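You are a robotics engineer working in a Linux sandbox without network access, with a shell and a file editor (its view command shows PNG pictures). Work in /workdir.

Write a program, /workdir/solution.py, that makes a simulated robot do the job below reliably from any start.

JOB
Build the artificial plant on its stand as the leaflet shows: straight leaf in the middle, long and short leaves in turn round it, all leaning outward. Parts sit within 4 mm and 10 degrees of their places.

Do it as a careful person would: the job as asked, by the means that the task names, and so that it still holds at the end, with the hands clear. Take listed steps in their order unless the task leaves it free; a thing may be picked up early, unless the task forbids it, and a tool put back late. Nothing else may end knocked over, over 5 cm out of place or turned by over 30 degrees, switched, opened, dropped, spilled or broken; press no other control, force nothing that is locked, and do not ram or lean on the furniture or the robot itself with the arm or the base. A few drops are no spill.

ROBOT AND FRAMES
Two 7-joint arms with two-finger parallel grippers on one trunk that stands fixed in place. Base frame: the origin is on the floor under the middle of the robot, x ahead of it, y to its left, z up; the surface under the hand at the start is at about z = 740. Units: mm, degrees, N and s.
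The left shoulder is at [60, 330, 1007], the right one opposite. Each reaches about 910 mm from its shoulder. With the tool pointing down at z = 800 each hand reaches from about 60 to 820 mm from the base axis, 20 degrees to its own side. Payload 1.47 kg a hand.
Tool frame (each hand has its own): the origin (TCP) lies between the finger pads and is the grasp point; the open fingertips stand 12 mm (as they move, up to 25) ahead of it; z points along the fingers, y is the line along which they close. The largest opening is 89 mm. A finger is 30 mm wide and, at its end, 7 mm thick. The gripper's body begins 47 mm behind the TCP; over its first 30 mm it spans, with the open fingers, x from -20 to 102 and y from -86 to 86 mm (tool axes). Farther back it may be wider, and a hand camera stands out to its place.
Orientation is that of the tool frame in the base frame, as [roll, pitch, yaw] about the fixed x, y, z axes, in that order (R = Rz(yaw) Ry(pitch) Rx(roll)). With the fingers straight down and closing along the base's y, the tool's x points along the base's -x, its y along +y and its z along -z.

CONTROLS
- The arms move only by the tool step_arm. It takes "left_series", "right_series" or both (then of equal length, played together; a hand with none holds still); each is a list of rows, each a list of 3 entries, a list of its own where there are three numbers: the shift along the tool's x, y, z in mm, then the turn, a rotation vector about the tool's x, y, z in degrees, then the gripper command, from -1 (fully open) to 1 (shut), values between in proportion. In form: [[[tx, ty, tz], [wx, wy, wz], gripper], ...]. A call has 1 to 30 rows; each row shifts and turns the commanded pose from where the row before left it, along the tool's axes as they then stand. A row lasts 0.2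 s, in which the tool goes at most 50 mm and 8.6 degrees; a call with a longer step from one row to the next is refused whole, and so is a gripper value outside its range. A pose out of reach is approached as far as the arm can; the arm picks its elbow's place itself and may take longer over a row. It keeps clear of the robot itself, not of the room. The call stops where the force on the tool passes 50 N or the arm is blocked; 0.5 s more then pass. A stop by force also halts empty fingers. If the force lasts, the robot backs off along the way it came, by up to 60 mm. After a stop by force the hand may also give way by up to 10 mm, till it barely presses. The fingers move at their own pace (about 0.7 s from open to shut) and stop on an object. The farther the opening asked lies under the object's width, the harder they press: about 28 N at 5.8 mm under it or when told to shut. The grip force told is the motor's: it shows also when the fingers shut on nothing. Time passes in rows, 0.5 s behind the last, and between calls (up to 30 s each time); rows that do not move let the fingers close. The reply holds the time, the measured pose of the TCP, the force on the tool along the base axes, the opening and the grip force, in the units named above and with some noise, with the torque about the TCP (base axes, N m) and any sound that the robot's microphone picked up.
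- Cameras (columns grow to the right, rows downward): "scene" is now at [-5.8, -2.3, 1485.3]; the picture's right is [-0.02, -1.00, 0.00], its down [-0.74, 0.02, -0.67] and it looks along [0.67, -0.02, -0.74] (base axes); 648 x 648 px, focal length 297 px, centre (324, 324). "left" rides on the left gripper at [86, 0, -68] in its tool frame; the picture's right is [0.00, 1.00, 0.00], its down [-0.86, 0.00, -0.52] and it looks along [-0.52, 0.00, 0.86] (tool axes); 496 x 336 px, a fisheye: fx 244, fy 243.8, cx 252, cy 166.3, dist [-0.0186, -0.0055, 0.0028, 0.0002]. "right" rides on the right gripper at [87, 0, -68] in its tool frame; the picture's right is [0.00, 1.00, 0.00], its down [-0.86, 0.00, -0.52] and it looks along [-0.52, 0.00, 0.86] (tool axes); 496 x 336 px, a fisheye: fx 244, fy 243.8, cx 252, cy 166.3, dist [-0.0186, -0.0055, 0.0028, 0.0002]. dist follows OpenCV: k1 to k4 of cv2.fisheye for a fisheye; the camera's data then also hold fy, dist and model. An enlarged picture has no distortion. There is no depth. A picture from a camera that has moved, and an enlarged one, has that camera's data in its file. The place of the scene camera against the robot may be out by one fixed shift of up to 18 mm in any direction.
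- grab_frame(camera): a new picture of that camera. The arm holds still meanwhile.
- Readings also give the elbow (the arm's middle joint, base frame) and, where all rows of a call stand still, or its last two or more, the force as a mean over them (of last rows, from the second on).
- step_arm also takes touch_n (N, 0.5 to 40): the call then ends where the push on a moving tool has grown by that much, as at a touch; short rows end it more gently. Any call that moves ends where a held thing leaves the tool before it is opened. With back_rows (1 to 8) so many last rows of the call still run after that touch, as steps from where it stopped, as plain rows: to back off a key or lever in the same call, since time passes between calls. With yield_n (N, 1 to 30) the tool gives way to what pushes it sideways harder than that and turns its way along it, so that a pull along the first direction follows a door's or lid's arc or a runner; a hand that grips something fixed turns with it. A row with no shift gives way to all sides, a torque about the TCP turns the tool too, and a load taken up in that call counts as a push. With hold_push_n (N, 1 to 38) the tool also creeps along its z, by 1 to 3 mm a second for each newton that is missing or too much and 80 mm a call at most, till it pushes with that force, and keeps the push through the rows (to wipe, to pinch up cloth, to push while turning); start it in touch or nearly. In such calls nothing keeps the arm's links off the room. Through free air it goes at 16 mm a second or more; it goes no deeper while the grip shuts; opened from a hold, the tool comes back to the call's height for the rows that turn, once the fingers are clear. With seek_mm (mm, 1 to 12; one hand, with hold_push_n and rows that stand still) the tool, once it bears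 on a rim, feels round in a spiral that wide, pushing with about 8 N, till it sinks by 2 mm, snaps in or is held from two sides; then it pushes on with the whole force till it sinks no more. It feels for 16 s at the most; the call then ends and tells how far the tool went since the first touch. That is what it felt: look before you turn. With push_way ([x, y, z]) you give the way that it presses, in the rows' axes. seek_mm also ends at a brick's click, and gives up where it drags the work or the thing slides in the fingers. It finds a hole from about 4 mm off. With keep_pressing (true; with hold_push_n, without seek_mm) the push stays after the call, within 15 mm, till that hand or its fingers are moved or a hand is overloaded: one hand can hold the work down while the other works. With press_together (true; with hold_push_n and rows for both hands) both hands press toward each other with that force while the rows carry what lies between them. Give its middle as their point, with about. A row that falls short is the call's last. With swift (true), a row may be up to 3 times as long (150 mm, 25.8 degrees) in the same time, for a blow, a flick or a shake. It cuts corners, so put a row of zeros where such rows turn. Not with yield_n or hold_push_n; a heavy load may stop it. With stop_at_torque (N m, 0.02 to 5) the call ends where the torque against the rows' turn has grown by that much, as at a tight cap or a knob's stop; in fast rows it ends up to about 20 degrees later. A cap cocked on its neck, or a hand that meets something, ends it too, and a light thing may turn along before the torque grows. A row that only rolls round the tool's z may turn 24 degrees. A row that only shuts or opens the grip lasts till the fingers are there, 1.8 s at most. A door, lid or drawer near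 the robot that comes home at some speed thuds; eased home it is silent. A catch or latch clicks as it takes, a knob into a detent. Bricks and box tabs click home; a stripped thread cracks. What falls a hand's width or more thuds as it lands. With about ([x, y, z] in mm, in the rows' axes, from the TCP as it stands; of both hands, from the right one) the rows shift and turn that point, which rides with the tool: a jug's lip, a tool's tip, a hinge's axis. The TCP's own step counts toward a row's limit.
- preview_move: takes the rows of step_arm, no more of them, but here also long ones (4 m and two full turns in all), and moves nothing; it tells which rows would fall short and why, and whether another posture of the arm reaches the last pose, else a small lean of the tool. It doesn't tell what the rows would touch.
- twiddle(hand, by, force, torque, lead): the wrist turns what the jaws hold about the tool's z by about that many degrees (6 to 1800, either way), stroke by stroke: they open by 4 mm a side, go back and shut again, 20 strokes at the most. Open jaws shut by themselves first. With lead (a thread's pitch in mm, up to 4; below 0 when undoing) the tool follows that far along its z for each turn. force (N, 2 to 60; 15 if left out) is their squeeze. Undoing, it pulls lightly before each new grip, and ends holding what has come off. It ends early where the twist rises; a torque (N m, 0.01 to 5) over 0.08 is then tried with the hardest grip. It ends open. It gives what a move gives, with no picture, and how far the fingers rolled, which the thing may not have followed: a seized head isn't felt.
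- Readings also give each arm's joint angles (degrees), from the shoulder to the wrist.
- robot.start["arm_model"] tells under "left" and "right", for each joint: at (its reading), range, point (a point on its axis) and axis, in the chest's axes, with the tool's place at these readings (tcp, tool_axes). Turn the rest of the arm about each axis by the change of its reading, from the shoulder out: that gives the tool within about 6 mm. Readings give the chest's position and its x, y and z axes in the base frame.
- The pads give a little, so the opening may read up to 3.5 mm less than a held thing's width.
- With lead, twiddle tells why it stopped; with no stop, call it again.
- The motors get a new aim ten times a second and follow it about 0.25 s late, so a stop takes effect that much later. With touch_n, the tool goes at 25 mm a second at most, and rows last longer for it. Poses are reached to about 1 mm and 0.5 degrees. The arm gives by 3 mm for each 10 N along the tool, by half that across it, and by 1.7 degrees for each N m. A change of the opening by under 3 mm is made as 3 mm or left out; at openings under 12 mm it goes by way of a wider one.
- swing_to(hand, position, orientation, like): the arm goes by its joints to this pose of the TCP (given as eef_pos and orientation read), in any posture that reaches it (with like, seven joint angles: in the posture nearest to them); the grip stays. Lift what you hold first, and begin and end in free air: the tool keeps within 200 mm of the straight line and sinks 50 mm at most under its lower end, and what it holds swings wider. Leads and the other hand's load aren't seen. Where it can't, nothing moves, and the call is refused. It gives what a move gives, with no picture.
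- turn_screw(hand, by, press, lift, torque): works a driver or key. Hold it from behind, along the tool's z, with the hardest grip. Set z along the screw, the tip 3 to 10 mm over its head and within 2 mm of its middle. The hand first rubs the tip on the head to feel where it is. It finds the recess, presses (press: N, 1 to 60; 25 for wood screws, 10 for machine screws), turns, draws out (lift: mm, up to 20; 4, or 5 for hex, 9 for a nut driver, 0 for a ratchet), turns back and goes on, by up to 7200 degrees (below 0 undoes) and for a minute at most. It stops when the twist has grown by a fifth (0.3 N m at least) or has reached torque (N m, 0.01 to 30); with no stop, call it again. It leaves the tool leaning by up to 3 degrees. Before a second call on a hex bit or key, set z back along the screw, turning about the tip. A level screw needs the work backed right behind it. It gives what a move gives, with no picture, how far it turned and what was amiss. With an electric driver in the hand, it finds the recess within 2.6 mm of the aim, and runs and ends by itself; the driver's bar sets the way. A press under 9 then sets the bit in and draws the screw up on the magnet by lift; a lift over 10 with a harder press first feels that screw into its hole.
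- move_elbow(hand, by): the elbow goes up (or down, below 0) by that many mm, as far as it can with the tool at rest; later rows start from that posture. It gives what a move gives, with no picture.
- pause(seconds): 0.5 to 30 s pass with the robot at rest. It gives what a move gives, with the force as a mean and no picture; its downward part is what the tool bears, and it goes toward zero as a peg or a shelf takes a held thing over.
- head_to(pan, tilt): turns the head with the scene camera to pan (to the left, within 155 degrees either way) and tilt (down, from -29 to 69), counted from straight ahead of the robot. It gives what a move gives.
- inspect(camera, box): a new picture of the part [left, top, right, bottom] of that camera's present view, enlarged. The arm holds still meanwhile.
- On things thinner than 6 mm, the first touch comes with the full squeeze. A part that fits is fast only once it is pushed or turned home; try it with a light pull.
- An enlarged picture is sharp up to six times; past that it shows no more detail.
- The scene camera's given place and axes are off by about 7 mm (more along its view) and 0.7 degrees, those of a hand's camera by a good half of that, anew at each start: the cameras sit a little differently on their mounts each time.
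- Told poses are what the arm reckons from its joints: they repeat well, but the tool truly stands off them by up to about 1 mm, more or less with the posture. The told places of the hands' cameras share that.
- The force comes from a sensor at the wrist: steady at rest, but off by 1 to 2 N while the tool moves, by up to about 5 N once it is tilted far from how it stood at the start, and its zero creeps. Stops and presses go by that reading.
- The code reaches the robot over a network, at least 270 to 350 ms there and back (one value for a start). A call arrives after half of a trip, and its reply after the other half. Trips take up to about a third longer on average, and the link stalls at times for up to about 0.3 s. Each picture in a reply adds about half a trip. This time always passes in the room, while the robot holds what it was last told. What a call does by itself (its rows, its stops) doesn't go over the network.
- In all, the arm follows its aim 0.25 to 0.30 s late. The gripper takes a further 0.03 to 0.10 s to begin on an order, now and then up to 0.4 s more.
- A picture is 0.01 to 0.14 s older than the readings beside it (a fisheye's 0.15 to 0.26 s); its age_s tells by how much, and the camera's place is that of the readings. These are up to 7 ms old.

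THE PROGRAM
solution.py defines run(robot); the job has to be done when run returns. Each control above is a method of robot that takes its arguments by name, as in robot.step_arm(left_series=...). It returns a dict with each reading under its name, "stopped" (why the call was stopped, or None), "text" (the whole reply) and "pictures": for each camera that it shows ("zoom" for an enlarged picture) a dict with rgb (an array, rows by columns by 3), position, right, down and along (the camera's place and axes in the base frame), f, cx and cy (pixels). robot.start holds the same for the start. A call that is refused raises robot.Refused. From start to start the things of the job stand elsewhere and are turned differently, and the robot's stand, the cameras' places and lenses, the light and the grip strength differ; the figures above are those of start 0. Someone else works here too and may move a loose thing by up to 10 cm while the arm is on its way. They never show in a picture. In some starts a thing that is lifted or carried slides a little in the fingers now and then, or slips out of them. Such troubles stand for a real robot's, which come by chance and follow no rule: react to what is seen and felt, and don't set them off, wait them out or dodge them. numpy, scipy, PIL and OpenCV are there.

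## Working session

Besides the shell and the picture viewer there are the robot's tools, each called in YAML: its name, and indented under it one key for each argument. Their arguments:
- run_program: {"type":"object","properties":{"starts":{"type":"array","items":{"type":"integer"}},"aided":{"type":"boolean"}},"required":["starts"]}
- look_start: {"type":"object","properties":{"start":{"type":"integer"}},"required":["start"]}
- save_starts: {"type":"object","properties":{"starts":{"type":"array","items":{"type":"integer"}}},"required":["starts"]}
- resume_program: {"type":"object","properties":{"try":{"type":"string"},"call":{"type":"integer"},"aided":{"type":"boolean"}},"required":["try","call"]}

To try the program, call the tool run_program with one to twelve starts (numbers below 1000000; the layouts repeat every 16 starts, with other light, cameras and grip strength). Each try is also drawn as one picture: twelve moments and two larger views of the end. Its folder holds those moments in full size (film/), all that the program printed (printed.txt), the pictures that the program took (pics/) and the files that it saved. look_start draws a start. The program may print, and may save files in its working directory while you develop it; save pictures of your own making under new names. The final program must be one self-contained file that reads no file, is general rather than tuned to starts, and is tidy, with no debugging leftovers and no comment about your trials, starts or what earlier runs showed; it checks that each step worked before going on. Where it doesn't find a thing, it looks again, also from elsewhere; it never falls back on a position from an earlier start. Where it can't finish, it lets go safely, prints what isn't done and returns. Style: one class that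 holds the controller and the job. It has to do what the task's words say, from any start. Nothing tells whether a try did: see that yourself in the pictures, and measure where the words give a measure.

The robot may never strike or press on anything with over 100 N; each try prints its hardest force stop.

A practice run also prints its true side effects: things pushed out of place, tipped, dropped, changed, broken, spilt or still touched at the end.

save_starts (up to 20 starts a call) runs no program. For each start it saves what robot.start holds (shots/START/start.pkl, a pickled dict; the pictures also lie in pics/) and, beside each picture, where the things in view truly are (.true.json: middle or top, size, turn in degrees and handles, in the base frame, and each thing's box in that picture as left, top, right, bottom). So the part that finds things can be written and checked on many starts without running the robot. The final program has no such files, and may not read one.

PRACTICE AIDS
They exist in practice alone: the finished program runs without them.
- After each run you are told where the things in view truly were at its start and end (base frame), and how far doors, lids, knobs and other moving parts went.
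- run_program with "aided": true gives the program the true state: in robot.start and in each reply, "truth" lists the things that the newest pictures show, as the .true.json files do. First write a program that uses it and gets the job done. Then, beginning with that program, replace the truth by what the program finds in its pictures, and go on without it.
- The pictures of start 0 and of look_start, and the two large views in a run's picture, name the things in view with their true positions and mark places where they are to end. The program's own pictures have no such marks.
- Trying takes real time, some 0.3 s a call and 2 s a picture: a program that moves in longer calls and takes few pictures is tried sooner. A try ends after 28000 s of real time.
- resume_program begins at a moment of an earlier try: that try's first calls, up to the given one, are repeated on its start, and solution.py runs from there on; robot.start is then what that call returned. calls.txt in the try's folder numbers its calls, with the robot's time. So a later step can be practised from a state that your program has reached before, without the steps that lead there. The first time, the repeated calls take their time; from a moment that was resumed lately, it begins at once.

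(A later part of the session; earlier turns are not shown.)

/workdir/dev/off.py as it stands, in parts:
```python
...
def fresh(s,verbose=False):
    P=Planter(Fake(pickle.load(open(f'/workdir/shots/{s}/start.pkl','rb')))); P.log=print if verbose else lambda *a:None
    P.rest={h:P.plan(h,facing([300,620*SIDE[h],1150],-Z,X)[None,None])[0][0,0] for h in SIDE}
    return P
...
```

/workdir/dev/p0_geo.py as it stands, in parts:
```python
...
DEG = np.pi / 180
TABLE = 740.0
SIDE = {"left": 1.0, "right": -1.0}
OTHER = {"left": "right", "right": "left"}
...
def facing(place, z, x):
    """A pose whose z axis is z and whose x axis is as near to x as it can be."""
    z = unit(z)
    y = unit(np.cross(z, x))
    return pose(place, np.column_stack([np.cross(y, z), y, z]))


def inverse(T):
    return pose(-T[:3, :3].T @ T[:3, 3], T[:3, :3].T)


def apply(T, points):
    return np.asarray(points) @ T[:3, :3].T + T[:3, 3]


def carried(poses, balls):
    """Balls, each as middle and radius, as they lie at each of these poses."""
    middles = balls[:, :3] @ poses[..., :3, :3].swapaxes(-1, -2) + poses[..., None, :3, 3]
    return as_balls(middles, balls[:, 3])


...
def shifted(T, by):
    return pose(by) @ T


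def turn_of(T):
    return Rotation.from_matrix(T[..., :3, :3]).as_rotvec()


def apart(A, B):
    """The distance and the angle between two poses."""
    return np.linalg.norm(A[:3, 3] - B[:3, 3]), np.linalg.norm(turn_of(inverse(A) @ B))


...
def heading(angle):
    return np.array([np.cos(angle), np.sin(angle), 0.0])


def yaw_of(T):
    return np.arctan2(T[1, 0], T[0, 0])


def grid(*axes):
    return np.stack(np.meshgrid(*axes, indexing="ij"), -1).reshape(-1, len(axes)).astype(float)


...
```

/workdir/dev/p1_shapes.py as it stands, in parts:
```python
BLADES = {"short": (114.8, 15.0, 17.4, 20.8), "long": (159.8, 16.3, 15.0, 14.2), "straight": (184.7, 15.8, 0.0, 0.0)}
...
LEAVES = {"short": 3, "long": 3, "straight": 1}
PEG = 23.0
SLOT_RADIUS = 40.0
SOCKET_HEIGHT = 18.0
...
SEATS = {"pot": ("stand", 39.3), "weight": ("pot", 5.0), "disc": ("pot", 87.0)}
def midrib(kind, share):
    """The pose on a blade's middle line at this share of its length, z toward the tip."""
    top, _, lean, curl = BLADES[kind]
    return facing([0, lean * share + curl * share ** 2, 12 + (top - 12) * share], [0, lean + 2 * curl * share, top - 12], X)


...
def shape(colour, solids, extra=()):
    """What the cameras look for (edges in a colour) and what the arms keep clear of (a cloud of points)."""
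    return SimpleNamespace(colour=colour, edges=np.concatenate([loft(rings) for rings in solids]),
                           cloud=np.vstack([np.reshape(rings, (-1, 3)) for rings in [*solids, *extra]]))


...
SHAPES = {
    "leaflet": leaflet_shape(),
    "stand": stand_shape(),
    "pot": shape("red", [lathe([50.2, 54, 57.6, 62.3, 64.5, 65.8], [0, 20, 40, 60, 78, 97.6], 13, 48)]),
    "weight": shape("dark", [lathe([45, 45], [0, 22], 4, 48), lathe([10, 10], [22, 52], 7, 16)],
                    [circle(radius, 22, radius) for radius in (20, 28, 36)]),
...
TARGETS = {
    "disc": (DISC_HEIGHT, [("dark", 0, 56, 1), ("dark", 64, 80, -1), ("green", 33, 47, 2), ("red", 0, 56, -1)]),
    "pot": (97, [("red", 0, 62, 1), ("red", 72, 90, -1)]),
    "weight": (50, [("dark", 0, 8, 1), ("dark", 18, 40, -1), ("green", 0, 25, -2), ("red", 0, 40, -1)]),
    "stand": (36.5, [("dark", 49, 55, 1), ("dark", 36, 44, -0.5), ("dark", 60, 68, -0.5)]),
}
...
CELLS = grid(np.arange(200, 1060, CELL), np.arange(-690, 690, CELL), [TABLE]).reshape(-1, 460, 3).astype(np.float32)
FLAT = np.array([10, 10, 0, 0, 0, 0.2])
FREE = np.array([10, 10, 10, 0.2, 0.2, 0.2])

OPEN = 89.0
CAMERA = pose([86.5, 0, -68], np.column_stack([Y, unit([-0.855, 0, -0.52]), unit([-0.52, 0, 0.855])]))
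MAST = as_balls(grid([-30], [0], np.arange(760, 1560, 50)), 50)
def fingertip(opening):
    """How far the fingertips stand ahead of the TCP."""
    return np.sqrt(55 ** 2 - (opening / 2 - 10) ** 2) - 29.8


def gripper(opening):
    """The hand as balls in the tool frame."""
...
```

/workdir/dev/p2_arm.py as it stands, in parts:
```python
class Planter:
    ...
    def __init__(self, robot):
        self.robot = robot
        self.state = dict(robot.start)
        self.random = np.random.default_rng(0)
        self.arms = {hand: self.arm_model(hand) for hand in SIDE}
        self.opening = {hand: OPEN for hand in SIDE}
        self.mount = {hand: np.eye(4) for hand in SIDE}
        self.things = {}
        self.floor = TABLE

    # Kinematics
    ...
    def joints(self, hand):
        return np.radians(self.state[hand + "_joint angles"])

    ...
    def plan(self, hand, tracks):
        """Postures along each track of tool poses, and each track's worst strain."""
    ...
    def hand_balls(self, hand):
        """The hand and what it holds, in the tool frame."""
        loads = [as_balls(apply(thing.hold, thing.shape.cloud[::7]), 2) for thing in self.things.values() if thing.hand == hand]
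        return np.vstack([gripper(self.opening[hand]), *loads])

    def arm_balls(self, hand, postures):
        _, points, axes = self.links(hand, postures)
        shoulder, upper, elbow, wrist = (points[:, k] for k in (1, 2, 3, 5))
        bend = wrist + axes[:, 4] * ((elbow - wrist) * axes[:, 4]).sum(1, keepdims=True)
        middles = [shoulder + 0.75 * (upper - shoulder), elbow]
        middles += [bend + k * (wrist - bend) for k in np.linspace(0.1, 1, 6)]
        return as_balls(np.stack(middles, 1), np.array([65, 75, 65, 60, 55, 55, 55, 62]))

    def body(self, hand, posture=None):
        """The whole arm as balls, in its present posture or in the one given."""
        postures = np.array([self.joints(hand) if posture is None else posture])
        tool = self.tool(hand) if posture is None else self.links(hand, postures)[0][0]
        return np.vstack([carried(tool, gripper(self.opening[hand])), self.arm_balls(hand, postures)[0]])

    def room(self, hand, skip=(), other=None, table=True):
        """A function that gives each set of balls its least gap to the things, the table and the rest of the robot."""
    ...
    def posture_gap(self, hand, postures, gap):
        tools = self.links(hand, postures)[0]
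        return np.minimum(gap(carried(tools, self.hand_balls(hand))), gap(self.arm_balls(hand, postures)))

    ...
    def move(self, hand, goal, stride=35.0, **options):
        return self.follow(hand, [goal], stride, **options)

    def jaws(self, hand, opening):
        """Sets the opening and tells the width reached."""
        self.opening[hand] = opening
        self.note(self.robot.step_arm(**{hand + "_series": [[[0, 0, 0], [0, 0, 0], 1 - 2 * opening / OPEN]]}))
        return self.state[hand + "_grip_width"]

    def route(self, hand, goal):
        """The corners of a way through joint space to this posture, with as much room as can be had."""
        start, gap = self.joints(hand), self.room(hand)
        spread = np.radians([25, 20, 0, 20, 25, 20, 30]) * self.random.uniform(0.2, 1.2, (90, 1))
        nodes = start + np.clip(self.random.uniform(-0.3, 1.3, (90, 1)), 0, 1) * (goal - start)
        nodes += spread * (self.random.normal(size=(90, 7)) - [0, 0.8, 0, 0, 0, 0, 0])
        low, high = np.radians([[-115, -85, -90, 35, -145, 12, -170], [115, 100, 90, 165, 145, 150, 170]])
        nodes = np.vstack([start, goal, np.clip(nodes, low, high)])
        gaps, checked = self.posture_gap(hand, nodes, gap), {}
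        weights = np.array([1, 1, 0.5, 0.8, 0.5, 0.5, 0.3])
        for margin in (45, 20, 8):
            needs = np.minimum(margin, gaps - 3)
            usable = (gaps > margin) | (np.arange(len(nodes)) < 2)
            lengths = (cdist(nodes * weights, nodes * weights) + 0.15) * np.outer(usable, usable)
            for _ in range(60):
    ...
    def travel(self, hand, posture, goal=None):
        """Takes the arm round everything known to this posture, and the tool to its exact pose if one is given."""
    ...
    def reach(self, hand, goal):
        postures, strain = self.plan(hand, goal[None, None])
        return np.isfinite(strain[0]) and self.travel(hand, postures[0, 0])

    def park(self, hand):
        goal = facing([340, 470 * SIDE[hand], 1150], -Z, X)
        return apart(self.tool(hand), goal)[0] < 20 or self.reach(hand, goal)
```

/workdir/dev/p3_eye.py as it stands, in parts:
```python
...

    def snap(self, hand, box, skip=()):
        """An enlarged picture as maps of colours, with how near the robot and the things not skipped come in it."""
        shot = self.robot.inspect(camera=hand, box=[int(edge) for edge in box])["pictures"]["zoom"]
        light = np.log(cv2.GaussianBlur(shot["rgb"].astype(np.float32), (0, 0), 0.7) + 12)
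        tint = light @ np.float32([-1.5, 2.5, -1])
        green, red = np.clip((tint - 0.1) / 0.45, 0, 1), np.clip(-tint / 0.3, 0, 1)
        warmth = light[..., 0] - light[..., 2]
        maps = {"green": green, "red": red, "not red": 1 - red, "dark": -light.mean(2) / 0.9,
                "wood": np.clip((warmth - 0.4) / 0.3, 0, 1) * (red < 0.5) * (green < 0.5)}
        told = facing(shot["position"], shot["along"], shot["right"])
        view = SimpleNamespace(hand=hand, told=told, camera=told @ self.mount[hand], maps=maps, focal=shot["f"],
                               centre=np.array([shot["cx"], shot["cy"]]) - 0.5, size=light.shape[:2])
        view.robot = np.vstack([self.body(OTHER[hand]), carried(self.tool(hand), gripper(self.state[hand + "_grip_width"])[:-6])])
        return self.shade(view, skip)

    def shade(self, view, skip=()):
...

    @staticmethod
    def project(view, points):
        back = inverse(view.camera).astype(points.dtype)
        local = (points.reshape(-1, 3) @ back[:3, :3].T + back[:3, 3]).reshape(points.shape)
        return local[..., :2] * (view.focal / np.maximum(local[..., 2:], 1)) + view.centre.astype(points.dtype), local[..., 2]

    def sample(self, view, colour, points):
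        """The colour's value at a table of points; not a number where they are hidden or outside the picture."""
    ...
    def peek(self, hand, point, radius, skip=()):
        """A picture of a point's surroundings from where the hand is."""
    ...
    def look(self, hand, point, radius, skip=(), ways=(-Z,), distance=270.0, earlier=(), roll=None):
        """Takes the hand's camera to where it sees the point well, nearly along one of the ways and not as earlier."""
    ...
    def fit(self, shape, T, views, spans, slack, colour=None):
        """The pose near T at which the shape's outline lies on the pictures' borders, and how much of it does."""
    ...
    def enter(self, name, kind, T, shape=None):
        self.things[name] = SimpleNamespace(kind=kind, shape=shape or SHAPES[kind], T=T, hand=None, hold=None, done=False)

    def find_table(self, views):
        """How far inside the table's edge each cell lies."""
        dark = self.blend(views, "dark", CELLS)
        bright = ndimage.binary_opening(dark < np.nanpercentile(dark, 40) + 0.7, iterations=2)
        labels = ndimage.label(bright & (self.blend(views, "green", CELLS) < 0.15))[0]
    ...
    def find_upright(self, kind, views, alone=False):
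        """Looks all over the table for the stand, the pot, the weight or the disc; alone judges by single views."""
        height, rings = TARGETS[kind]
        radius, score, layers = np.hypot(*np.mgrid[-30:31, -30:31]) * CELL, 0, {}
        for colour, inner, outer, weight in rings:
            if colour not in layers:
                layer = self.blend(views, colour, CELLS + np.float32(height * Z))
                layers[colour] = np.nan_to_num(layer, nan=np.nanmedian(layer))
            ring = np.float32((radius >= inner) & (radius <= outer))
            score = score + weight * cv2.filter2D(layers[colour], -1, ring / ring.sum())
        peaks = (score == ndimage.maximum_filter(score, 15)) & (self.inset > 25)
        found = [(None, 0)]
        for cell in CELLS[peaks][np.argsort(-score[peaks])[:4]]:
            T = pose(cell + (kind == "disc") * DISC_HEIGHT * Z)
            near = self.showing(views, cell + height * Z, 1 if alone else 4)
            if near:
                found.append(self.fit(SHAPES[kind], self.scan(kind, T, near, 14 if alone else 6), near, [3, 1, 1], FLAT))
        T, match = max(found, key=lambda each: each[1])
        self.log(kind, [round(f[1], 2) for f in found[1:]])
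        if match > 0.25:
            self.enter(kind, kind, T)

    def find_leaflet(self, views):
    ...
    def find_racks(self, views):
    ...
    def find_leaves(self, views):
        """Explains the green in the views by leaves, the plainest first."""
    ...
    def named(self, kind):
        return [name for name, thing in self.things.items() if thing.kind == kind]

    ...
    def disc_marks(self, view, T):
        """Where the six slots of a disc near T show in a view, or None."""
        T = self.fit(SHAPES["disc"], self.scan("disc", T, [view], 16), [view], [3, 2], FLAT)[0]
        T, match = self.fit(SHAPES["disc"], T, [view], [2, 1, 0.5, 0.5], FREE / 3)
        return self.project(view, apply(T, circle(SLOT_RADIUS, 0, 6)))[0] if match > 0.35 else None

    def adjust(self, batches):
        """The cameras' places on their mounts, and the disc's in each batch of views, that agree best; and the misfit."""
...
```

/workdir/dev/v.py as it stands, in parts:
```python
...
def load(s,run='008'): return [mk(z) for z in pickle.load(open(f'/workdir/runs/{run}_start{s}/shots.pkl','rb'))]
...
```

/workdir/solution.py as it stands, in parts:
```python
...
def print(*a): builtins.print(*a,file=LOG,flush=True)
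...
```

View /tmp/s.png

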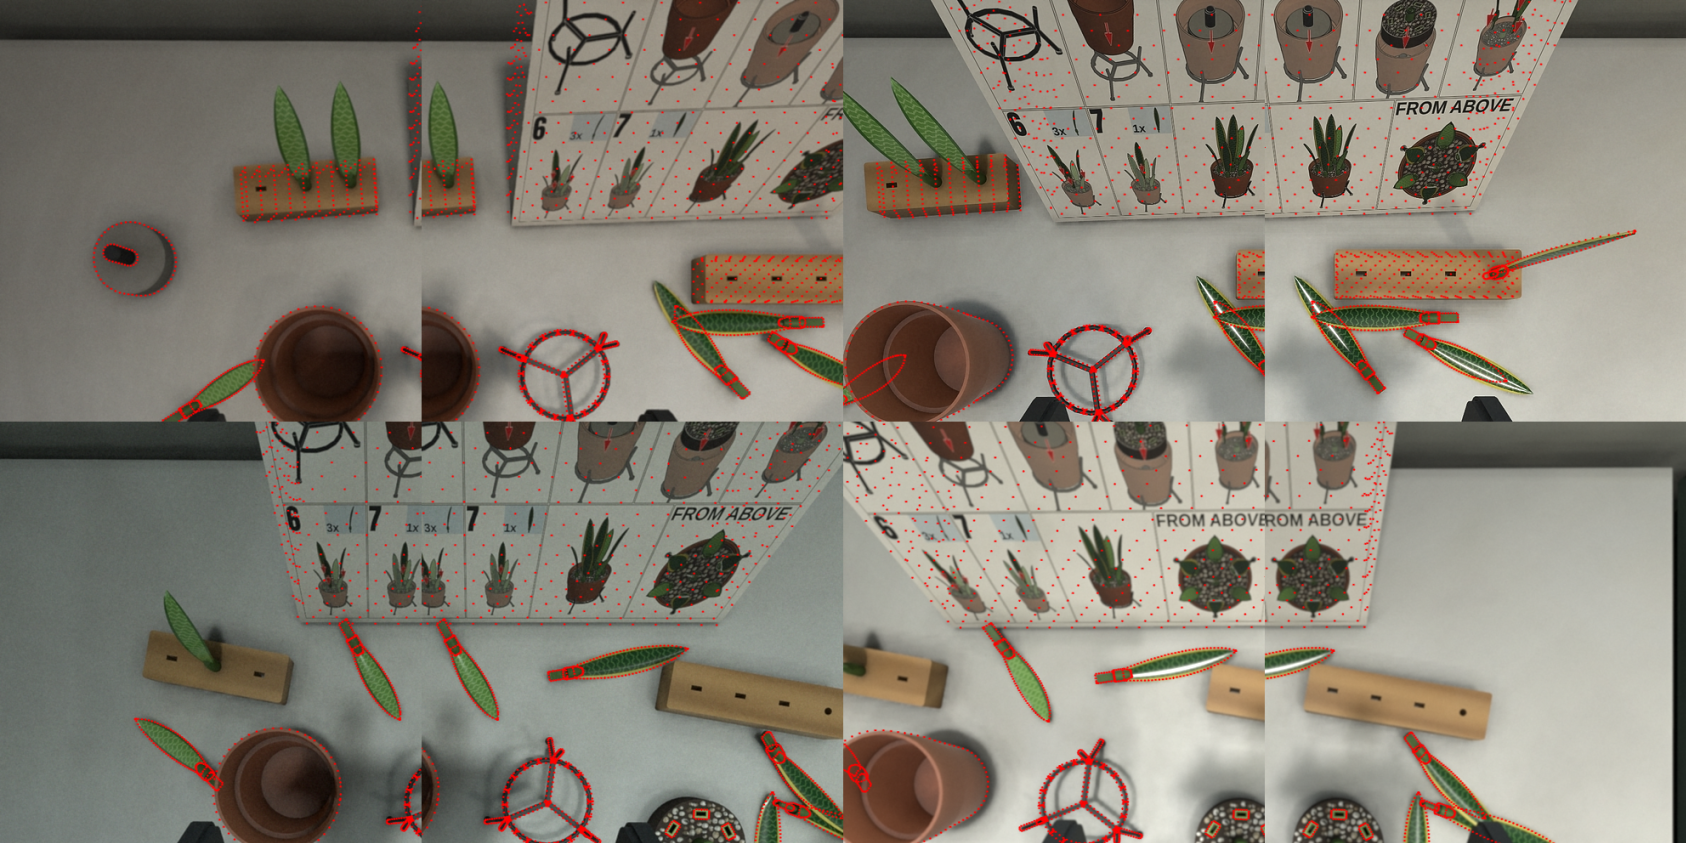

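```bash
cd /workdir; python - <<'E'
p='dev/p2_arm.py'; s=open(p).read()
s=s.replace('''        self.things = {}
        self.floor = TABLE
''','''        self.white = {hand: self.table_colour(self.state["pictures"][hand]["rgb"]) for hand in SIDE}
        self.rest = {hand: self.plan(hand, facing([330, 500 * side, 1150], -Z, X)[None, None])[0][0, 0] for hand, side in SIDE.items()}
        self.things, self.batches = {}, []
        self.floor, self.inset, self.site = TABLE + 270, None, None
''')
s=s.replace('''        goal = facing([340, 470 * SIDE[hand], 1150], -Z, X)
        return apart(self.tool(hand), goal)[0] < 20 or self.reach(hand, goal)
''','''        return abs(self.joints(hand) - self.rest[hand]).max() < 10 * DEG or self.travel(hand, self.rest[hand])
''')
s=s.replace('''        spread = np.radians([25, 20, 0, 20, 25, 20, 30]) * self.random.uniform(0.2, 1.2, (90, 1))
        nodes = start + np.clip(self.random.uniform(-0.3, 1.3, (90, 1)), 0, 1) * (goal - start)
        nodes += spread * (self.random.normal(size=(90, 7)) - [0, 0.8, 0, 0, 0, 0, 0])
''','''        upright = any(thing.hand == hand and thing.kind in TARGETS for thing in self.things.values())
        noise = (self.random.normal(size=(120, 7)) - [0, 0.8, 0, 0.3, 0, 0, 0]) * self.random.uniform(0.1, 1.2, (120, 1))
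        noise *= np.radians([22, 18, 0, 18, 0, 0, 25] if upright else [22, 18, 0, 18, 15, 12, 25])
        noise[:, 5] -= noise[:, 1] + noise[:, 3]
        nodes = start + np.clip(self.random.uniform(-0.4, 1.4, (120, 1)), 0, 1) * (goal - start) + noise
''')
open(p,'w').write(s)
p='dev/p3_eye.py'; s=open(p).read()
s=s.replace('''    def snap(self''','''    @staticmethod
    def table_colour(rgb):
        light = np.log(cv2.blur(rgb.astype(np.float32), (5, 5)) + 12).reshape(-1, 3)
        light = light[light.sum(1) > np.percentile(light.sum(1), 65)]
        return np.median(light - light.mean(1, keepdims=True), 0)

    def snap(self''',1)
s=s.replace("(0, 0), 0.7) + 12)\n","(0, 0), 0.7) + 12) - self.white[hand]\n")
s=s.replace("np.clip((warmth - 0.4) / 0.3, 0, 1)","np.clip((warmth - 0.3) / 0.25, 0, 1)")
s=s.replace("np.argsort(-score[peaks])[:4]","np.argsort(-score[peaks])[:8]")
open(p,'w').write(s)
p='dev/p1_shapes.py'; s=open(p).read()
s=s.replace('''OPEN = 89.0''','''# Where the cameras go for the survey (x, y to the own side, z, slant forward), and the parts of their view that are used.
STATIONS = [(380, 420, 1230, 0), (660, 420, 1200, 0), (660, 130, 1200, 0), (380, 130, 1230, 0), (500, 290, 1180, 0.5)]
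TILES = [(90, 10, 262, 220), (242, 10, 414, 220)]

OPEN = 89.0''')
s+='''

def collar_grasps():
    """Tool poses on a leaf that take it by the collar, with a cost and the height up to which the pads reach."""
    tip, axis, grasps = fingertip(15), np.outer(np.arange(-80, 80), Z), []
    for lean, bite, end in grid(np.arange(-70, 71, 10) * DEG, [4.5, 6.5, 9], [12, 20, 28]):
        T = facing((tip * np.cos(lean) + 15 * abs(np.sin(lean)) - bite) * Y, [0, -np.cos(lean), -np.sin(lean)], Z)
        x, _, z = apply(inverse(T), axis).T
        T = shifted(T, (end - axis[(abs(x) < 15) & (z < tip) & (z > tip - 37), 2].max()) * Z)
        for roll, flip in grid(np.arange(24) * 15 * DEG, [0, np.pi]):
            cost = 0.9 * abs(lean) + (9 - bite) / 6 + (end - 12) / 8 + 0.5 * abs(np.sin(roll))
            grasps.append((pose(turn=roll * Z) @ T @ pose(turn=flip * Z), cost, end))
    return [np.array(column) for column in zip(*grasps)]


def blade_grasps(kind):
    """Tool poses on a leaf that take its blade by the faces, from the tip."""
    pad = midrib(kind, 1 - 34 / (BLADES[kind][0] - 12)) @ pose(-0.9 * Y, np.pi * Y)
    return np.array([pad @ pose(turn=flip * Z) @ pose(-6.5 * Z) for flip in (0, np.pi)])


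def upright_grasps(kind):
    """Tool poses on the stand (a spoke), the pot (its rim), the weight (its knob) or the disc (its socket), with costs."""
    touch, turns, leans = {"stand": (pose([28, 0, 36.5], np.pi * X) @ pose(-14 * Z), 3, [0, -15, 15, -30, 30]),
                           "pot": (pose([0, 63.2, 86], (np.pi - 4 * DEG) * X) @ pose(-8 * Z), 24, [0, -15, 15, -30, 30]),
                           "weight": (pose(51 * Z, np.pi * X), 24, [0, -15, 15, -30, 30]),
                           "disc": (pose(28 * Z, np.pi * X), 24, [0, -15, 15, -30, 30])}[kind]
    options = grid(np.arange(turns) * 2 * np.pi / turns, [0, np.pi], np.radians(leans))
    about = pose(fingertip(20) * Z)
    poses = [pose(2 * abs(np.sin(lean)) * 7.5 * Z, turn * Z) @ touch @ pose(turn=flip * Z) @ about @ pose(turn=lean * Y) @ inverse(about)
             for turn, flip, lean in options]
    return np.array(poses), 8 * abs(options[:, 2])


COLLAR_GRASPS = collar_grasps()
# For each kind: the opening before the grip, and the least and the most that the jaws read when they hold it.
GRIPS = {"stand": (24, 1.5, 9), "pot": (24, 1, 9), "weight": (40, 16, 23), "disc": (38, 16, 25), **{kind: (29, 9, 29) for kind in BLADES}}
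'''
open(p,'w').write(s)
E
cat > dev/p4_job.py <<'E'

    def calibrate(self, distance):
        """Looks at the disc from several sides with both hands, and takes the cameras' places and the disc's from that."""
        disc, views = self.things["disc"], []
        for hand in SIDE:
            self.park(OTHER[hand])
            own = []
            for roll in np.radians([-130, -45, 45, 130]):
                own += self.look(hand, disc.T[:3, 3], 76, ["disc"], distance=distance, earlier=own, roll=roll)
            views += own
        for view in views:
            view.marks = self.disc_marks(view, disc.T)
        views = [view for view in views if view.marks is not None]
        self.require(all(sum(view.hand == hand for view in views) > 2 for hand in SIDE), "the disc is not where it was seen")
        mounts, T, misfit = self.adjust(self.batches + [(disc.T, views)])
        self.log("calibrate", len(views), misfit, T[:3, 3], T[:3, 2] / DEG, [(m[:3, 3], turn_of(m) / DEG) for m in mounts.values()])
        self.require(misfit < 1.1, "the views of the disc disagree")
        self.mount, disc.T = mounts, T
        self.batches.append((T, views))

    # The survey

    def survey(self, spread=0.0):
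        """Pictures the table from above, and finds anew everything that is not yet built in."""
        views, loose = [], [name for name, thing in self.things.items() if not thing.done]
        for hand in SIDE:
            self.park(OTHER[hand])
            for x, y, z, slant in STATIONS:
                place = np.array([x, y * SIDE[hand], z]) + spread * self.random.uniform(-1, 1, 3) * [1, 1, 0.4]
                if self.reach(hand, facing(place, [slant, 0, -1], -Y) @ inverse(CAMERA)):
                    views += [self.snap(hand, tile, loose) for tile in TILES]
        self.require(len(views) > 6, "the table could not be surveyed")
        for name in loose:
            del self.things[name]
        if self.inset is None:
            self.find_table(views)
        self.find_leaflet(views)
        if not self.batches:
            self.floor = TABLE + 215
            self.find_upright("disc", views, alone=True)
            self.require("disc" in self.things, "the disc was not found")
            self.calibrate(330)
            del self.things["disc"]
            for view in views:
                view.camera = view.told @ self.mount[view.hand]
            self.find_leaflet(views)
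        for kind in TARGETS:
            if kind not in self.things:
                self.find_upright(kind, views)
        self.find_racks(views)
        self.find_leaves([self.shade(view) for view in views])
        self.floor = TABLE

    def missing(self):
        return [kind for kind, count in {**dict.fromkeys(TARGETS, 1), **LEAVES}.items() if len(self.named(kind)) < count]

    def middle(self, name):
        """The middle of a thing and the radius of a ball round it."""
        cloud = self.cloud(name)
        middle = (cloud.min(0) + cloud.max(0)) / 2
        return middle, np.linalg.norm(cloud - middle, axis=1).max()

    def refit(self, name, views, slack=FREE):
        """Fits a thing anew to these views, and tells whether it is there."""
        thing = self.things[name]
        if not views:
            return False
        T, match = self.fit(thing.shape, thing.T, views, [6, 4, 3, 2, 1, 1], slack)
        self.log("refit", name, len(views), round(match, 2), (T - thing.T)[:3, 3], apart(T, thing.T)[1] / DEG)
        if match > 0.3:
            thing.T = T
            if thing.hand:
                thing.hold = inverse(self.tool(thing.hand)) @ T
        return match > 0.3

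    def examine(self, name, count=2, slack=FREE):
        """Looks at a thing closely from more than one side, and tells whether it is where it was thought to be."""
        middle, radius = self.middle(name)
        hand, views = "left" if middle[1] > 0 else "right", []
        self.park(OTHER[hand])
        for _ in range(count):
            views += self.look(hand, middle, radius + 15, [name], earlier=views)
        return self.refit(name, views, slack)

    # Taking and putting

    @staticmethod
    def require(condition, trouble):
        if not condition:
            raise RuntimeError(trouble)

    def grasp_options(self, name):
        """The tool poses that may take a thing, their costs, and the openings before the grip."""
        thing = self.things[name]
        if thing.kind in TARGETS:
            poses, costs = upright_grasps(thing.kind)
            return thing.T @ poses, costs, np.full(len(poses), GRIPS[thing.kind][0])
        poses, costs, ends = (column[(thing.T @ COLLAR_GRASPS[0])[:, 2, 2] < -0.4] for column in COLLAR_GRASPS)
        blade = cKDTree(thing.shape.cloud[thing.shape.cloud[:, 2] > 36])
        balls = carried(poses, gripper(18)[gripper(18)[:, 3] > 8])
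        clear = (blade.query(balls[..., :3])[0] - balls[..., 3]).min(1) > 2
        costs = costs + 4 * (self.hands_gap(thing.kind, poses).max(1) < 8)
        return thing.T @ poses[clear], costs[clear], GRIPS[thing.kind][0] + (ends[clear] - 12) / 2

    @staticmethod
    def hands_gap(kind, grasps):
        """The gap between a hand at each of these grasps on a leaf and the other hand at each grasp on its blade."""
        first, gaps = carried(grasps, gripper(34)[::2]), []
        for second in carried(blade_grasps(kind), gripper(26)):
            distances = cdist(first[..., :3].reshape(-1, 3), second[:, :3]) - second[:, 3]
            gaps.append((distances.min(1).reshape(first.shape[:2]) - first[..., 3]).min(1))
        return np.column_stack(gaps)

    def choose_grasp(self, name):
        """The best way to take a thing, with its cost, or None."""
        poses, costs, openings = self.grasp_options(name)
        best = None
        for hand in SIDE:
            other = self.body(OTHER[hand], self.rest[OTHER[hand]])
            gap, cost = self.room(hand, [name], other, table=False), np.full(len(poses), np.inf)
            for opening in set(openings):
                balls = carried(poses, gripper(opening))
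                some = np.flatnonzero((openings == opening) & ((balls[..., 2] - balls[..., 3]).min(1) > TABLE + 0.8))
                gaps = np.min([gap(carried(poses[some] @ pose(-back * Z), gripper(opening))) for back in (0, 20, 60)], 0)
                cost[some] = np.where(gaps > 0, costs[some] + 3 * np.exp(-gaps / 3), np.inf)
            some = np.flatnonzero(np.isfinite(cost))
            if not len(some):
                continue
            tracks = np.stack([poses[some], poses[some] @ pose(-60 * Z), shifted(poses[some], 45 * Z)], 1)
            postures, strain = self.plan(hand, tracks)
            strain[self.room(hand, (), other)(self.arm_balls(hand, postures[:, 0])) < 10] = np.inf
            k = np.argmin(strain + cost[some])
            total = strain[k] + cost[some[k]]
            if np.isfinite(total) and (best is None or total < best.cost):
                best = SimpleNamespace(hand=hand, cost=total, opening=openings[some[k]], posture=postures[k, 1],
                                       pose=inverse(self.things[name].T) @ poses[some[k]])
        return best

    def holds(self, hand):
        return self.state[hand + "_grip_width"] > 0.8 and self.opening[hand] == 0

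    def take(self, name):
        """Picks a thing up and tells with which hand."""
        thing = self.things[name]
        slack = FREE if thing.kind in BLADES else FLAT
        self.require(self.examine(name, 2 if thing.kind in BLADES else 1, slack), f"the {name} is not where it was seen")
        grasp = self.choose_grasp(name)
        self.require(grasp, f"the {name} cannot be gripped where it is")
        hand, planned = grasp.hand, thing.T
        self.log("grasp", name, hand, grasp.cost, grasp.opening, (thing.T @ grasp.pose)[:3, 2], np.degrees(grasp.posture))
        self.park(OTHER[hand])
        self.jaws(hand, grasp.opening)
        self.require(self.travel(hand, grasp.posture), f"the way to the {name} is blocked")
        there = self.refit(name, [self.peek(hand, *self.middle(name), [name])], FLAT / 10)
        self.require(there and apart(thing.T, planned)[0] < 6, f"the {name} has moved")
        goal = thing.T @ grasp.pose
        self.move(hand, goal @ pose(-35 * Z))
        self.move(hand, goal, 2.5, touch_n=4)
        self.require(apart(self.tool(hand), goal)[0] < 3, f"the fingers met something on their way to the {name}")
        width = self.jaws(hand, 0)
        self.require(GRIPS[thing.kind][1] < width < GRIPS[thing.kind][2], f"the fingers missed the {name}")
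        thing.hand, thing.hold = hand, inverse(self.tool(hand)) @ thing.T
        self.move(hand, shifted(goal, 45 * Z), 12)
        self.require(self.holds(hand), f"the {name} slipped out")
        return hand

    def bring(self, name, goals, height, skip=()):
        """Carries a held thing to this height over the best of these poses, and tells which that is."""
        hand = self.things[name].hand
        tools = goals @ inverse(self.things[name].hold)
        postures, cost = self.plan(hand, np.stack([shifted(tools, height * Z), tools], 1))
        gaps = np.minimum(self.room(hand, table=False)(carried(tools, gripper(self.state[hand + "_grip_width"] + 14))),
                          self.room(hand, skip, table=False)(carried(tools, self.hand_balls(hand))))
        cost += np.where(gaps > 1, 2 * np.exp(-abs(gaps) / 15), np.inf) + 0.5 * abs(postures[:, 0] - self.joints(hand)).max(1)
        k = np.argmin(cost)
        self.require(np.isfinite(cost[k]), f"the {name} cannot be put in its place from this grip")
        self.require(self.travel(hand, postures[k, 0]) and self.holds(hand), f"the {name} was not brought to its place")
        return goals[k]

    def lower(self, name, goal, beyond=4.0):
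        """Lowers a held thing to a pose till it bears on something, and tells how far above that pose it stopped."""
        thing = self.things[name]
        tool, up = goal @ inverse(thing.hold), goal[:3, 2] if thing.kind in BLADES and goal[2, 2] > 0.9 else Z
        height = (thing.T - goal)[:3, 3] @ up
        self.move(thing.hand, shifted(tool, height * up))
        if self.move(thing.hand, shifted(tool, min(height, 8) * up), 2.5, touch_n=4):
            self.move(thing.hand, shifted(tool, -beyond * up), 1.0, touch_n=4)
        self.require(self.holds(thing.hand), f"the {name} slipped out")
        return (thing.T - goal)[:3, 3] @ up

    def let_go(self, hand, back=60.0):
        self.jaws(hand, min(self.state[hand + "_grip_width"] + 16, OPEN))
        for thing in self.things.values():
            thing.hand = None if thing.hand == hand else thing.hand
        self.move(hand, self.tool(hand) @ pose(-back * Z), 15)

    def choose_site(self):
        """Where to build: on a free part of the table that both hands reach from above."""
        cells = CELLS[::3, ::3][self.inset[::3, ::3] > 100]
        cost = np.hypot(cells[:, 0] - 360, cells[:, 1] * 0.8) / 50
        for name, thing in self.things.items():
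            if name != "stand":
                distances = cKDTree(self.cloud(name)[:, :2]).query(cells[:, :2])[0]
                cost += np.clip((130 - distances) / 30, 0, 2) if thing.kind in BLADES else np.maximum(110 - distances, 0) / 4
        return cells[np.argmin(cost)].astype(float)

    def set_aside(self, name):
        """Lays a held thing down on a free part of the table, away from the plant."""
        thing, cells = self.things[name], CELLS[self.inset > 130]
        away = np.linalg.norm(cells - self.site, axis=1)
        cells = cells[(away > 230) & (cells[:, 0] < 640) & (cells[:, 1] * SIDE[thing.hand] > -50)]
        goals = []
        for cell in self.random.choice(cells, 400):
            tilt = self.random.normal(size=3) * [0.5, 0.5, 0] if thing.kind in BLADES else 0
            T = pose(turn=self.random.uniform(0, 7) * Z) @ (pose(turn=tilt + np.pi * X) @ thing.hold if thing.kind in BLADES else np.eye(4))
            cloud, balls = apply(T, thing.shape.cloud), carried(T @ inverse(thing.hold), gripper(40))
            lowest = min(cloud[:, 2].min(), (balls[:, 2] - balls[:, 3]).min() - 1)
            goals.append((cloud[:, 2].max() - lowest, shifted(T, cell - [*cloud.mean(0)[:2], lowest])))
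        goals.sort(key=lambda each: each[0])
        goal = self.bring(name, np.array([T for _, T in goals[:60 if thing.kind in BLADES else 400]]), 45)
        self.lower(name, goal)
        self.let_go(thing.hand)

    # The steps of the job

    def clear_site(self):
        """Takes leaves off the place of work and off the other parts."""
        self.site = self.choose_site()
        self.log("site", self.site)
        for name in [name for kind in BLADES for name in self.named(kind)]:
            cloud = self.cloud(name)
            touched = min(cdist(cloud, self.cloud(part)).min() for part in TARGETS if part in self.things)
            if np.hypot(*(cloud - self.site)[:, :2].T).min() < 110 or (touched < 5 and cloud[:, 2].max() > TABLE + 26):
                self.take(name)
                self.set_aside(name)

    def place_stand(self):
        self.clear_site()
        stand = self.things["stand"]
        if np.linalg.norm(stand.T[:3, 3] - self.site) > 40:
            hand = self.take("stand")
            goal = self.bring("stand", np.array([pose(self.site, (yaw_of(stand.T) + turn) * Z) for turn in np.radians([0, -20, 20])]), 30)
            self.lower("stand", goal)
            self.let_go(hand)
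            stand.T = goal
        self.require(self.examine("stand", 2, FLAT), "the stand is not on its feet at the place of work")

    def stack(self, name):
        """Sets the pot on the stand, or the weight or the disc in the pot."""
        thing, (base, height) = self.things[name], SEATS[name]
        hand = self.take(name)
        turns = np.arange(6) * 60 * DEG + yaw_of(self.things["stand"].T) if name == "disc" else np.arange(24) * 15 * DEG
        seat = apply(self.things[base].T, height * Z)
        goal = self.bring(name, np.array([pose(seat, turn * Z) for turn in turns]), {"pot": 45, "weight": 110, "disc": 50}[name], TARGETS)
        views = [self.peek(hand, *self.middle(name), [name])]
        views += self.look(OTHER[hand], self.middle(name)[0], 110, [name], [heading(k) - 0.8 * Z for k in range(6)])
        self.refit(name, views, FREE / 3)
        self.log("above", self.lower(name, goal))
        self.let_go(hand)
        thing.T = goal
        self.examine(name, 2, FREE)
        thing.done = self.things["stand"].done = True

    def slot(self, index):
        """The pose of a leaf in one of the six slots round the disc, or in the socket (6)."""
        disc = self.things["disc"].T
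        if index == 6:
            return disc @ pose(SOCKET_HEIGHT * Z, -90 * DEG * Z)
        return disc @ pose(turn=index * 60 * DEG * Z) @ pose(SLOT_RADIUS * X, -90 * DEG * Z)

    def hand_over(self, name, goal):
        """Passes a leaf from the hand at its collar to the other one, which takes its blade from the tip."""
        thing = self.things[name]
        giver, taker = thing.hand, OTHER[thing.hand]
        grasps = blade_grasps(thing.kind)
        tools = goal @ grasps
        ahead = self.plan(taker, np.stack([tools, shifted(tools, 90 * Z)], 1))[1]
        ahead[self.hands_gap(thing.kind, inverse(thing.hold)[None])[0] < 5] = np.inf
        count = 600
        which = self.random.integers(len(grasps), size=count)
        places = self.random.uniform([400, -200, 880], [680, 200, 1080], (count, 3))
        ways = self.random.uniform([-0.3, 0.3, -1], [1, 1, 0], (count, 3)) * [1, SIDE[giver], 1]
        takes = np.array([facing(place, way, self.random.normal(size=3)) for place, way in zip(places, ways)])
        gives = takes @ np.linalg.inv(thing.hold @ grasps)[which]
        taking, cost = self.plan(taker, np.stack([takes, takes @ pose(-70 * Z)], 1))
        giving, more = self.plan(giver, np.stack([gives, gives @ pose(-70 * Z)], 1))
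        cost += more + ahead[which] + (places[:, 2] - 880) / 200
        self.jaws(taker, 26)
        for hand, postures in ((taker, taking), (giver, giving)):
            gap = self.room(hand, other=MAST)
            gaps = np.minimum(self.posture_gap(hand, postures[:, 0], gap), self.posture_gap(hand, postures[:, 1], gap))
            cost += np.where(gaps > 25, 2 * np.exp(-abs(gaps) / 40), np.inf)
        for k in np.argsort(cost)[:30]:
            if self.room(giver, other=self.body(taker, taking[k, 0]))(self.arm_balls(giver, giving[k, :1]))[0] > 30:
                break
        self.require(np.isfinite(cost[k]), f"the {name} cannot be handed over from this grip")
        self.log("hand over", cost[k], places[k], takes[k, :3, 2], gives[k, :3, 2], np.degrees(giving[k, 0]), np.degrees(taking[k, 0]))
        self.require(self.travel(giver, giving[k, 0]) and self.holds(giver), f"the {name} was not brought to the other hand")
        self.require(self.travel(taker, taking[k, 1]), "the other hand could not come to it")
        views = [self.peek(hand, *self.middle(name), [name]) for hand in SIDE]
        self.require(self.refit(name, views), f"the {name} has shifted in the hand")
        grasp = thing.T @ grasps[which[k]]
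        self.move(taker, grasp @ pose(-70 * Z))
        self.require(self.move(taker, grasp, 5, touch_n=4), "the other hand met something")
        width = self.jaws(taker, 0)
        self.require(0.8 < width < 8, f"the other hand missed the {name}")
        thing.hand, thing.hold = taker, inverse(self.tool(taker)) @ thing.T
        self.let_go(giver, 70)
        self.require(self.holds(taker), f"the {name} slipped out")
        self.park(giver)

    def sight(self, name, index):
        """Measures a held leaf over its slot with both cameras, each set right by what it sees of the disc."""
        thing, disc = self.things[name], self.things["disc"]
        point = self.slot(index)[:3, 3] + 15 * Z
        views = [self.peek(hand, point, 62, [name, "disc"]) for hand in (thing.hand, OTHER[thing.hand])]
        fits = [self.fit(disc.shape, disc.T, [view], [3, 2, 1, 0.5, 0.5], np.array([3, 3, 3, 0, 0, 0.05])) for view in views]
        self.log("disc", [(round(m, 2), (T - disc.T)[:3, 3], (yaw_of(T) - yaw_of(disc.T)) / DEG) for T, m in fits])
        self.require(fits[0][1] > 0.3, "the disc has moved")
        disc.T = fits[0][0]
        views[1].camera = shifted(views[1].camera, (disc.T - fits[1][0])[:3, 3])
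        self.require(self.refit(name, views, FREE / 3), f"the {name} has shifted in the hand")
        T = self.fit(thing.shape, thing.T, views, [1, 0.5, 0.5], FREE / 10)[0]
        thing.T, thing.hold = T, inverse(self.tool(thing.hand)) @ T

    def insert(self, name, index):
        thing = self.things[name]
        hand, helper = thing.hand, OTHER[thing.hand]
        self.bring(name, self.slot(index)[None], 150 if index == 6 else 90, ["disc", "pot", "weight"])
        hover = pose((PEG + 12) * Z)
        self.move(hand, self.slot(index) @ hover @ inverse(thing.hold), 20)
        out = self.slot(index)[:3, 1]
        self.require(self.look(helper, self.slot(index)[:3, 3] + 15 * Z, 62, [name, "disc"], [out - 0.9 * Z, -out - 0.9 * Z], 220),
                     "the other camera cannot see the slot")
        for _ in range(4):
            self.sight(name, index)
            goal = self.slot(index) @ hover
            error = apply(inverse(goal) @ thing.T, -PEG * Z) + PEG * Z
            self.log("error", error * 10, turn_of(inverse(goal) @ thing.T) / DEG)
            if np.hypot(*error[:2]) < 0.25 and apart(goal, thing.T)[1] < 1 * DEG:
                break
            self.move(hand, goal @ inverse(thing.hold))
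        self.move(hand, shifted(self.tool(hand), -(PEG + 16) * goal[:3, 2]), 1.0, touch_n=4)
        self.log("inserted", apply(inverse(self.slot(index)), thing.T[:3, 3]))
        self.let_go(hand, 75)
        thing.T, thing.done = self.slot(index), True
        self.park(helper)
        self.examine(name)

    def plant(self, kind, index):
        grasps = {name: self.choose_grasp(name) for name in self.named(kind) if not self.things[name].done}
        self.require(any(grasps.values()), f"no {kind} leaf can be gripped")
        name = min((name for name in grasps if grasps[name]), key=lambda name: grasps[name].cost)
        self.take(name)
        self.hand_over(name, self.slot(index))
        self.insert(name, index)

    def build(self):
        self.survey()
        self.place_stand()
        for name in SEATS:
            self.stack(name)
        self.calibrate(220)
        for kind, index in (("short", 1), ("short", 3), ("short", 5), ("long", 0), ("long", 2), ("long", 4), ("straight", 6)):
            self.plant(kind, index)
        for hand in SIDE:
            self.park(hand)
E
cat > dev/tail.py <<'E'


import pickle, time, traceback
np.set_printoptions(suppress=True, precision=1, linewidth=200)
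LOG = open("log.txt", "w")
def fmt(a):
    if isinstance(a, (float, np.floating)): return "%.2f" % a
    if isinstance(a, (list, tuple)): return "[" + " ".join(map(fmt, a)) + "]"
    return str(a)
class Spy:
    def __init__(s, robot): s.r = robot; s.start = robot.start; s.Refused = robot.Refused; s.n = 0; s.shots = []; s.P = None; s.truth = None
    def __getattr__(s, name):
        def call(**k):
            try: r = getattr(s.r, name)(**k)
            except s.r.Refused as x:
                print("  ! refused", name, x, file=LOG, flush=True); raise
            s.n += 1
            if r.get("truth"): s.truth = r["truth"]
            if name == "inspect":
                z = dict(r["pictures"]["zoom"], cam=k["camera"], call=s.n, state={a: b for a, b in s.P.state.items() if a[:4] in ("left", "righ")}, truth=r.get("truth"),
                         things={n: (t.kind, t.T.copy(), t.hand, t.done) for n, t in s.P.things.items()}, mount=dict(s.P.mount))
                z["rgb"] = cv2.imencode(".png", z["rgb"])[1]; s.shots.append(z)
                print("  #%d shot %d %s" % (s.n, len(s.shots) - 1, k["camera"]), file=LOG)
            elif name in ("step_arm", "swing_to"):
                h = k.get("hand") or ("left" if "left_series" in k else "right")
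                print("  #%d %s %s" % (s.n, name[:4], h[0]), len(k.get(h + "_series", [])), "T" if "touch_n" in k else "", np.array(r[h + "_eef_pos"]), np.round(r[h + "_joint angles"]).astype(int),
                      "w", r[h + "_grip_width"], "F", np.array(r[h + "_contact_force"]), r["stopped"] or "", file=LOG, flush=True)
            return r
        return call
class Dev(Planter):
    def log(self, *a): print(*map(fmt, a), file=LOG, flush=True)
    def follow(self, hand, poses, stride=35.0, **o):
        ok = super().follow(hand, poses, stride, **o); d, a = apart(self.tool(hand), poses[-1])
        print("     off %.2f %.2f" % (d, a / DEG), "" if ok else "SHORT", file=LOG); return ok
    def require(self, c, t):
        if not c: self.log("TROUBLE", t)
        super().require(c, t)
def run(robot):
    spy = Spy(robot); P = spy.P = Dev(spy); t0 = time.time()
    try:
        MODE(P)
    except Exception:
        traceback.print_exc(file=LOG); print(traceback.format_exc()[-300:])
    P.log("real", time.time() - t0, "cpu", time.process_time(), "sim", P.state["time"], "calls", spy.n)
    pickle.dump(dict(shots=spy.shots, start={k: v for k, v in robot.start.items()}, things={n: (t.kind, t.T, t.hand, t.done) for n, t in P.things.items()}), open("shots.pkl", "wb"))
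E
cat > dev/build.sh <<'E'
#!/bin/bash
# usage: build.sh "<python body of MODE(P)>"
cd /workdir; cat dev/p0_geo.py dev/p1_shapes.py dev/p2_arm.py dev/p3_eye.py dev/p4_job.py dev/tail.py > solution.py
printf 'def MODE(P):\n    %s\n' "${1:-P.build()}" >> solution.py; python -m py_compile solution.py && wc -l solution.py
E
chmod +x dev/build.sh; sed -i '/P.rest={h/d' dev/off.py
cat > /tmp/t2.py <<'E'
exec(open('/workdir/dev/off.py').read())
P=fresh(0)
for k in TARGETS:
    G,c=upright_grasps(k); cl=SHAPES[k].cloud
    for i in(0,3): b=carried(G[i],gripper(GRIPS[k][0])); print(k,G[i,:3,3],G[i,:3,2]*100,'low',(b[:,2]-b[:,3]).min().round(1),'gap',(cKDTree(cl).query(b[:,:3])[0]-b[:,3]).min().round(1))
for s in map(int,sys.argv[1].split(',')):
    P=fresh(s); P.things,P.inset=pickle.load(open(f'/tmp/things{s}.pkl','rb')); P.floor=TABLE; t0=time.time(); o=[]
    for n,t in P.things.items():
        if t.kind in GRIPS:
            g=P.choose_grasp(n); o.append(f"{n[:3]}:{g.hand[0]}{g.cost:.1f}" if g else f"{n[:3]}:NONE{t.T[:3,3].round()}")
    print(s,P.choose_site(),' '.join(o),'%.0fs'%(time.time()-t0))
E
export OMP_NUM_THREADS=1 OPENBLAS_NUM_THREADS=1; python /tmp/t2.py 0,1,2,3,5,7,8,10,12,14,15
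```

```text
disc [ 0.  0. 28.] [   0.   -0. -100.] low 3.5 gap 3.5
disc [12.6 -0.  32.1] [-50.   -0.  -86.6] low 3.4 gap 3.8
pot [ 0.  63.8 94. ] [  0.   -7.  -99.8] low 67.6 gap 10.2
pot [12.6 63.5 98.1] [-50.   -6.  -86.4] low 67.6 gap 9.9
weight [ 0.  0. 51.] [   0.   -0. -100.] low 26.7 gap 4.9
weight [12.6 -0.  55.1] [-50.   -0.  -86.6] low 26.6 gap 5.1
stand [28.   0.  50.5] [   0.   -0. -100.] low 25.3 gap 2.2
stand [40.6  0.  54.6] [-50.   -0.  -86.6] low 25.3 gap -0.6
0 [362. -87. 740.] dis:r0.4 pot:l0.2 wei:l0.5 sta:r0.3 lon:r0.5 str:NONE[ 943. -426.  749.] lon:r1.1 sho:NONE[922. 260. 751.] lon:r2.9 sho:l0.5 sho:l0.6 4s
1 [362.   3. 740.] dis:r0.5 pot:l0.2 wei:l1.2 sta:l0.2 lon:r1.6 str:NONE[ 826. -427.  746.] lon:r0.6 sho:l0.3 lon:r1.4 sho:l0.9 sho:l1.1 4s
2 [353.   3. 740.] dis:r0.5 pot:l0.1 wei:l0.4 sta:r0.2 lon:NONE[ 778. -285.  747.] str:NONE[ 720. -437.  746.] lon:l0.5 sho:l7.9 sho:l0.5 sho:l5.1 lon:l1.0 7s
3 [353.  66. 740.] dis:l0.3 pot:l0.1 wei:l0.2 sta:r0.2 lon:r1.1 lon:r0.2 lon:r1.0 sho:NONE[933. 384. 752.] sho:NONE[710. 250. 754.] sho:l0.8 6s
5 [362.   3. 740.] dis:l0.2 pot:l0.1 sta:r0.2 lon:r1.6 str:NONE[ 601. -331.  746.] sho:l0.9 sho:r0.7 lon:NONE[ 829. -223.  748.] lon:r0.8 sho:l4.8 6s
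7 [ 353. -195.  740.] dis:l0.3 pot:l0.2 sta:l0.3 lon:r0.9 str:r1.4 sho:NONE[872. 427. 746.] sho:l0.7 lon:r0.7 sho:r0.4 lon:r1.4 5s
8 [362.   3. 740.] dis:l0.2 pot:l0.2 wei:l0.8 sta:r0.2 str:NONE[ 805. -467.  745.] lon:r1.1 lon:r1.2 sho:l0.4 sho:r3.8 sho:l1.7 lon:r0.8 6s
10 [362.   3. 740.] dis:l0.2 pot:l0.1 wei:l0.3 sta:l0.2 str:NONE[ 659. -437.  745.] lon:r1.5 lon:NONE[614.  50. 747.] lon:r0.9 sho:l1.0 sho:l1.0 sho:l1.5 8s
12 [362.   3. 740.] dis:l0.2 pot:l0.1 wei:l0.6 sta:l0.2 sho:r2.5 lon:r3.0 sho:l0.6 sho:r0.4 str:r4.6 4s
14 [362.   3. 740.] dis:r0.4 pot:l0.1 wei:l0.9 sta:r0.2 lon:l0.8 lon:l2.5 sho:l0.4 sho:l1.7 str:NONE[ 588. -287.  745.] sho:r1.1 3s
15 [353.  30. 740.] dis:l0.2 pot:l0.2 wei:l0.2 sta:r0.2 lon:r2.8 lon:r0.7 str:r1.0 sho:l0.7 sho:l0.9 sho:l1.4 lon:r4.8 6s
```

```bash
cd /workdir; python - <<'E'
p='dev/p3_eye.py'; s=open(p).read()
s=s.replace('''        self.things[name] = SimpleNamespace(kind=kind, shape=shape or SHAPES[kind], T=T, hand=None, hold=None, done=False)
''','''        self.things[name] = SimpleNamespace(kind=kind, shape=shape or SHAPES[kind], T=T, hand=None, hold=None, done=False)
        self.rest_on_table(name)

    def rest_on_table(self, name):
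        self.things[name].T = shifted(self.things[name].T, max(TABLE - self.cloud(name)[:, 2].min(), 0) * Z)
''')
open(p,'w').write(s)
p='dev/p4_job.py'; s=open(p).read()
s=s.replace('''            thing.T = T
            if thing.hand:''','''            thing.T = T
            self.rest_on_table(name)
            if thing.hand:''')
open(p,'w').write(s)
E
dev/build.sh
```

```text
1236 solution.py
```

run_program:
  starts: [15]
  aided: true

```text
start 15: the program ran to its end; ended at 274 s after 108 calls; force stops 0; side effects: none; picture: runs/009_start15/film.png
truly, at the start (base frame, mm): three-legged plant stand middle [517.0, 102.0, 774.0], turned 145.0 degrees; clay pot middle [528.0, 357.0, 789.0], turned -94.0 degrees; cement weight middle [585.0, 563.0, 766.0], turned -91.0 degrees; pebble disc middle [472.0, -95.0, 761.0], turned 61.0 degrees; long leaf middle [670.0, -100.0, 748.0], turned 176.0 degrees; short leaf middle [659.0, 391.0, 751.0], turned -20.0 degrees; long leaf middle [772.0, -161.0, 836.0], turned 92.0 degrees; short leaf middle [697.0, 378.0, 751.0], turned -7.0 degrees; long leaf middle [811.0, -250.0, 762.0], turned 91.0 degrees; short leaf middle [735.0, 197.0, 751.0], turned 76.0 degrees; straight leaf middle [622.0, -311.0, 745.0], turned -9.0 degrees; long leaf rack middle [758.0, -189.0, 754.0], turned -88.0 degrees; short leaf rack middle [755.0, 335.0, 754.0], turned -90.0 degrees
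truly, at the end (base frame, mm): three-legged plant stand middle [363.0, 37.0, 774.0], turned 125.0 degrees; clay pot middle [352.0, 30.0, 830.0], turned -125.0 degrees; cement weight middle [585.0, 563.0, 766.0], turned -91.0 degrees; pebble disc middle [472.0, -95.0, 761.0], turned 61.0 degrees; long leaf middle [670.0, -100.0, 748.0], turned 176.0 degrees; short leaf middle [659.0, 391.0, 751.0], turned -20.0 degrees; long leaf middle [772.0, -161.0, 836.0], turned 92.0 degrees; short leaf middle [697.0, 378.0, 751.0], turned -7.0 degrees; long leaf middle [811.0, -250.0, 762.0], turned 91.0 degrees; short leaf middle [735.0, 197.0, 751.0], turned 76.0 degrees; straight leaf middle [622.0, -311.0, 745.0], turned -9.0 degrees; short leaf rack middle [755.0, 335.0, 754.0], turned -90.0 degrees
^^^^^^^^^^^^^^^^^^^^^^^^^^^^^^^^^^^^^^^^^^^^^^^^^^^^^^^^^^^^^^^^^^^^^^^^^^^^^^
  File "solution.py", line 1226, in require
    super().require(c, t)
    ~~~~~~~~~~~~~~~^^^^^^
  File "solution.py", line 912, in require
    raise RuntimeError(trouble)
RuntimeError: the weight is not where it was seen
```

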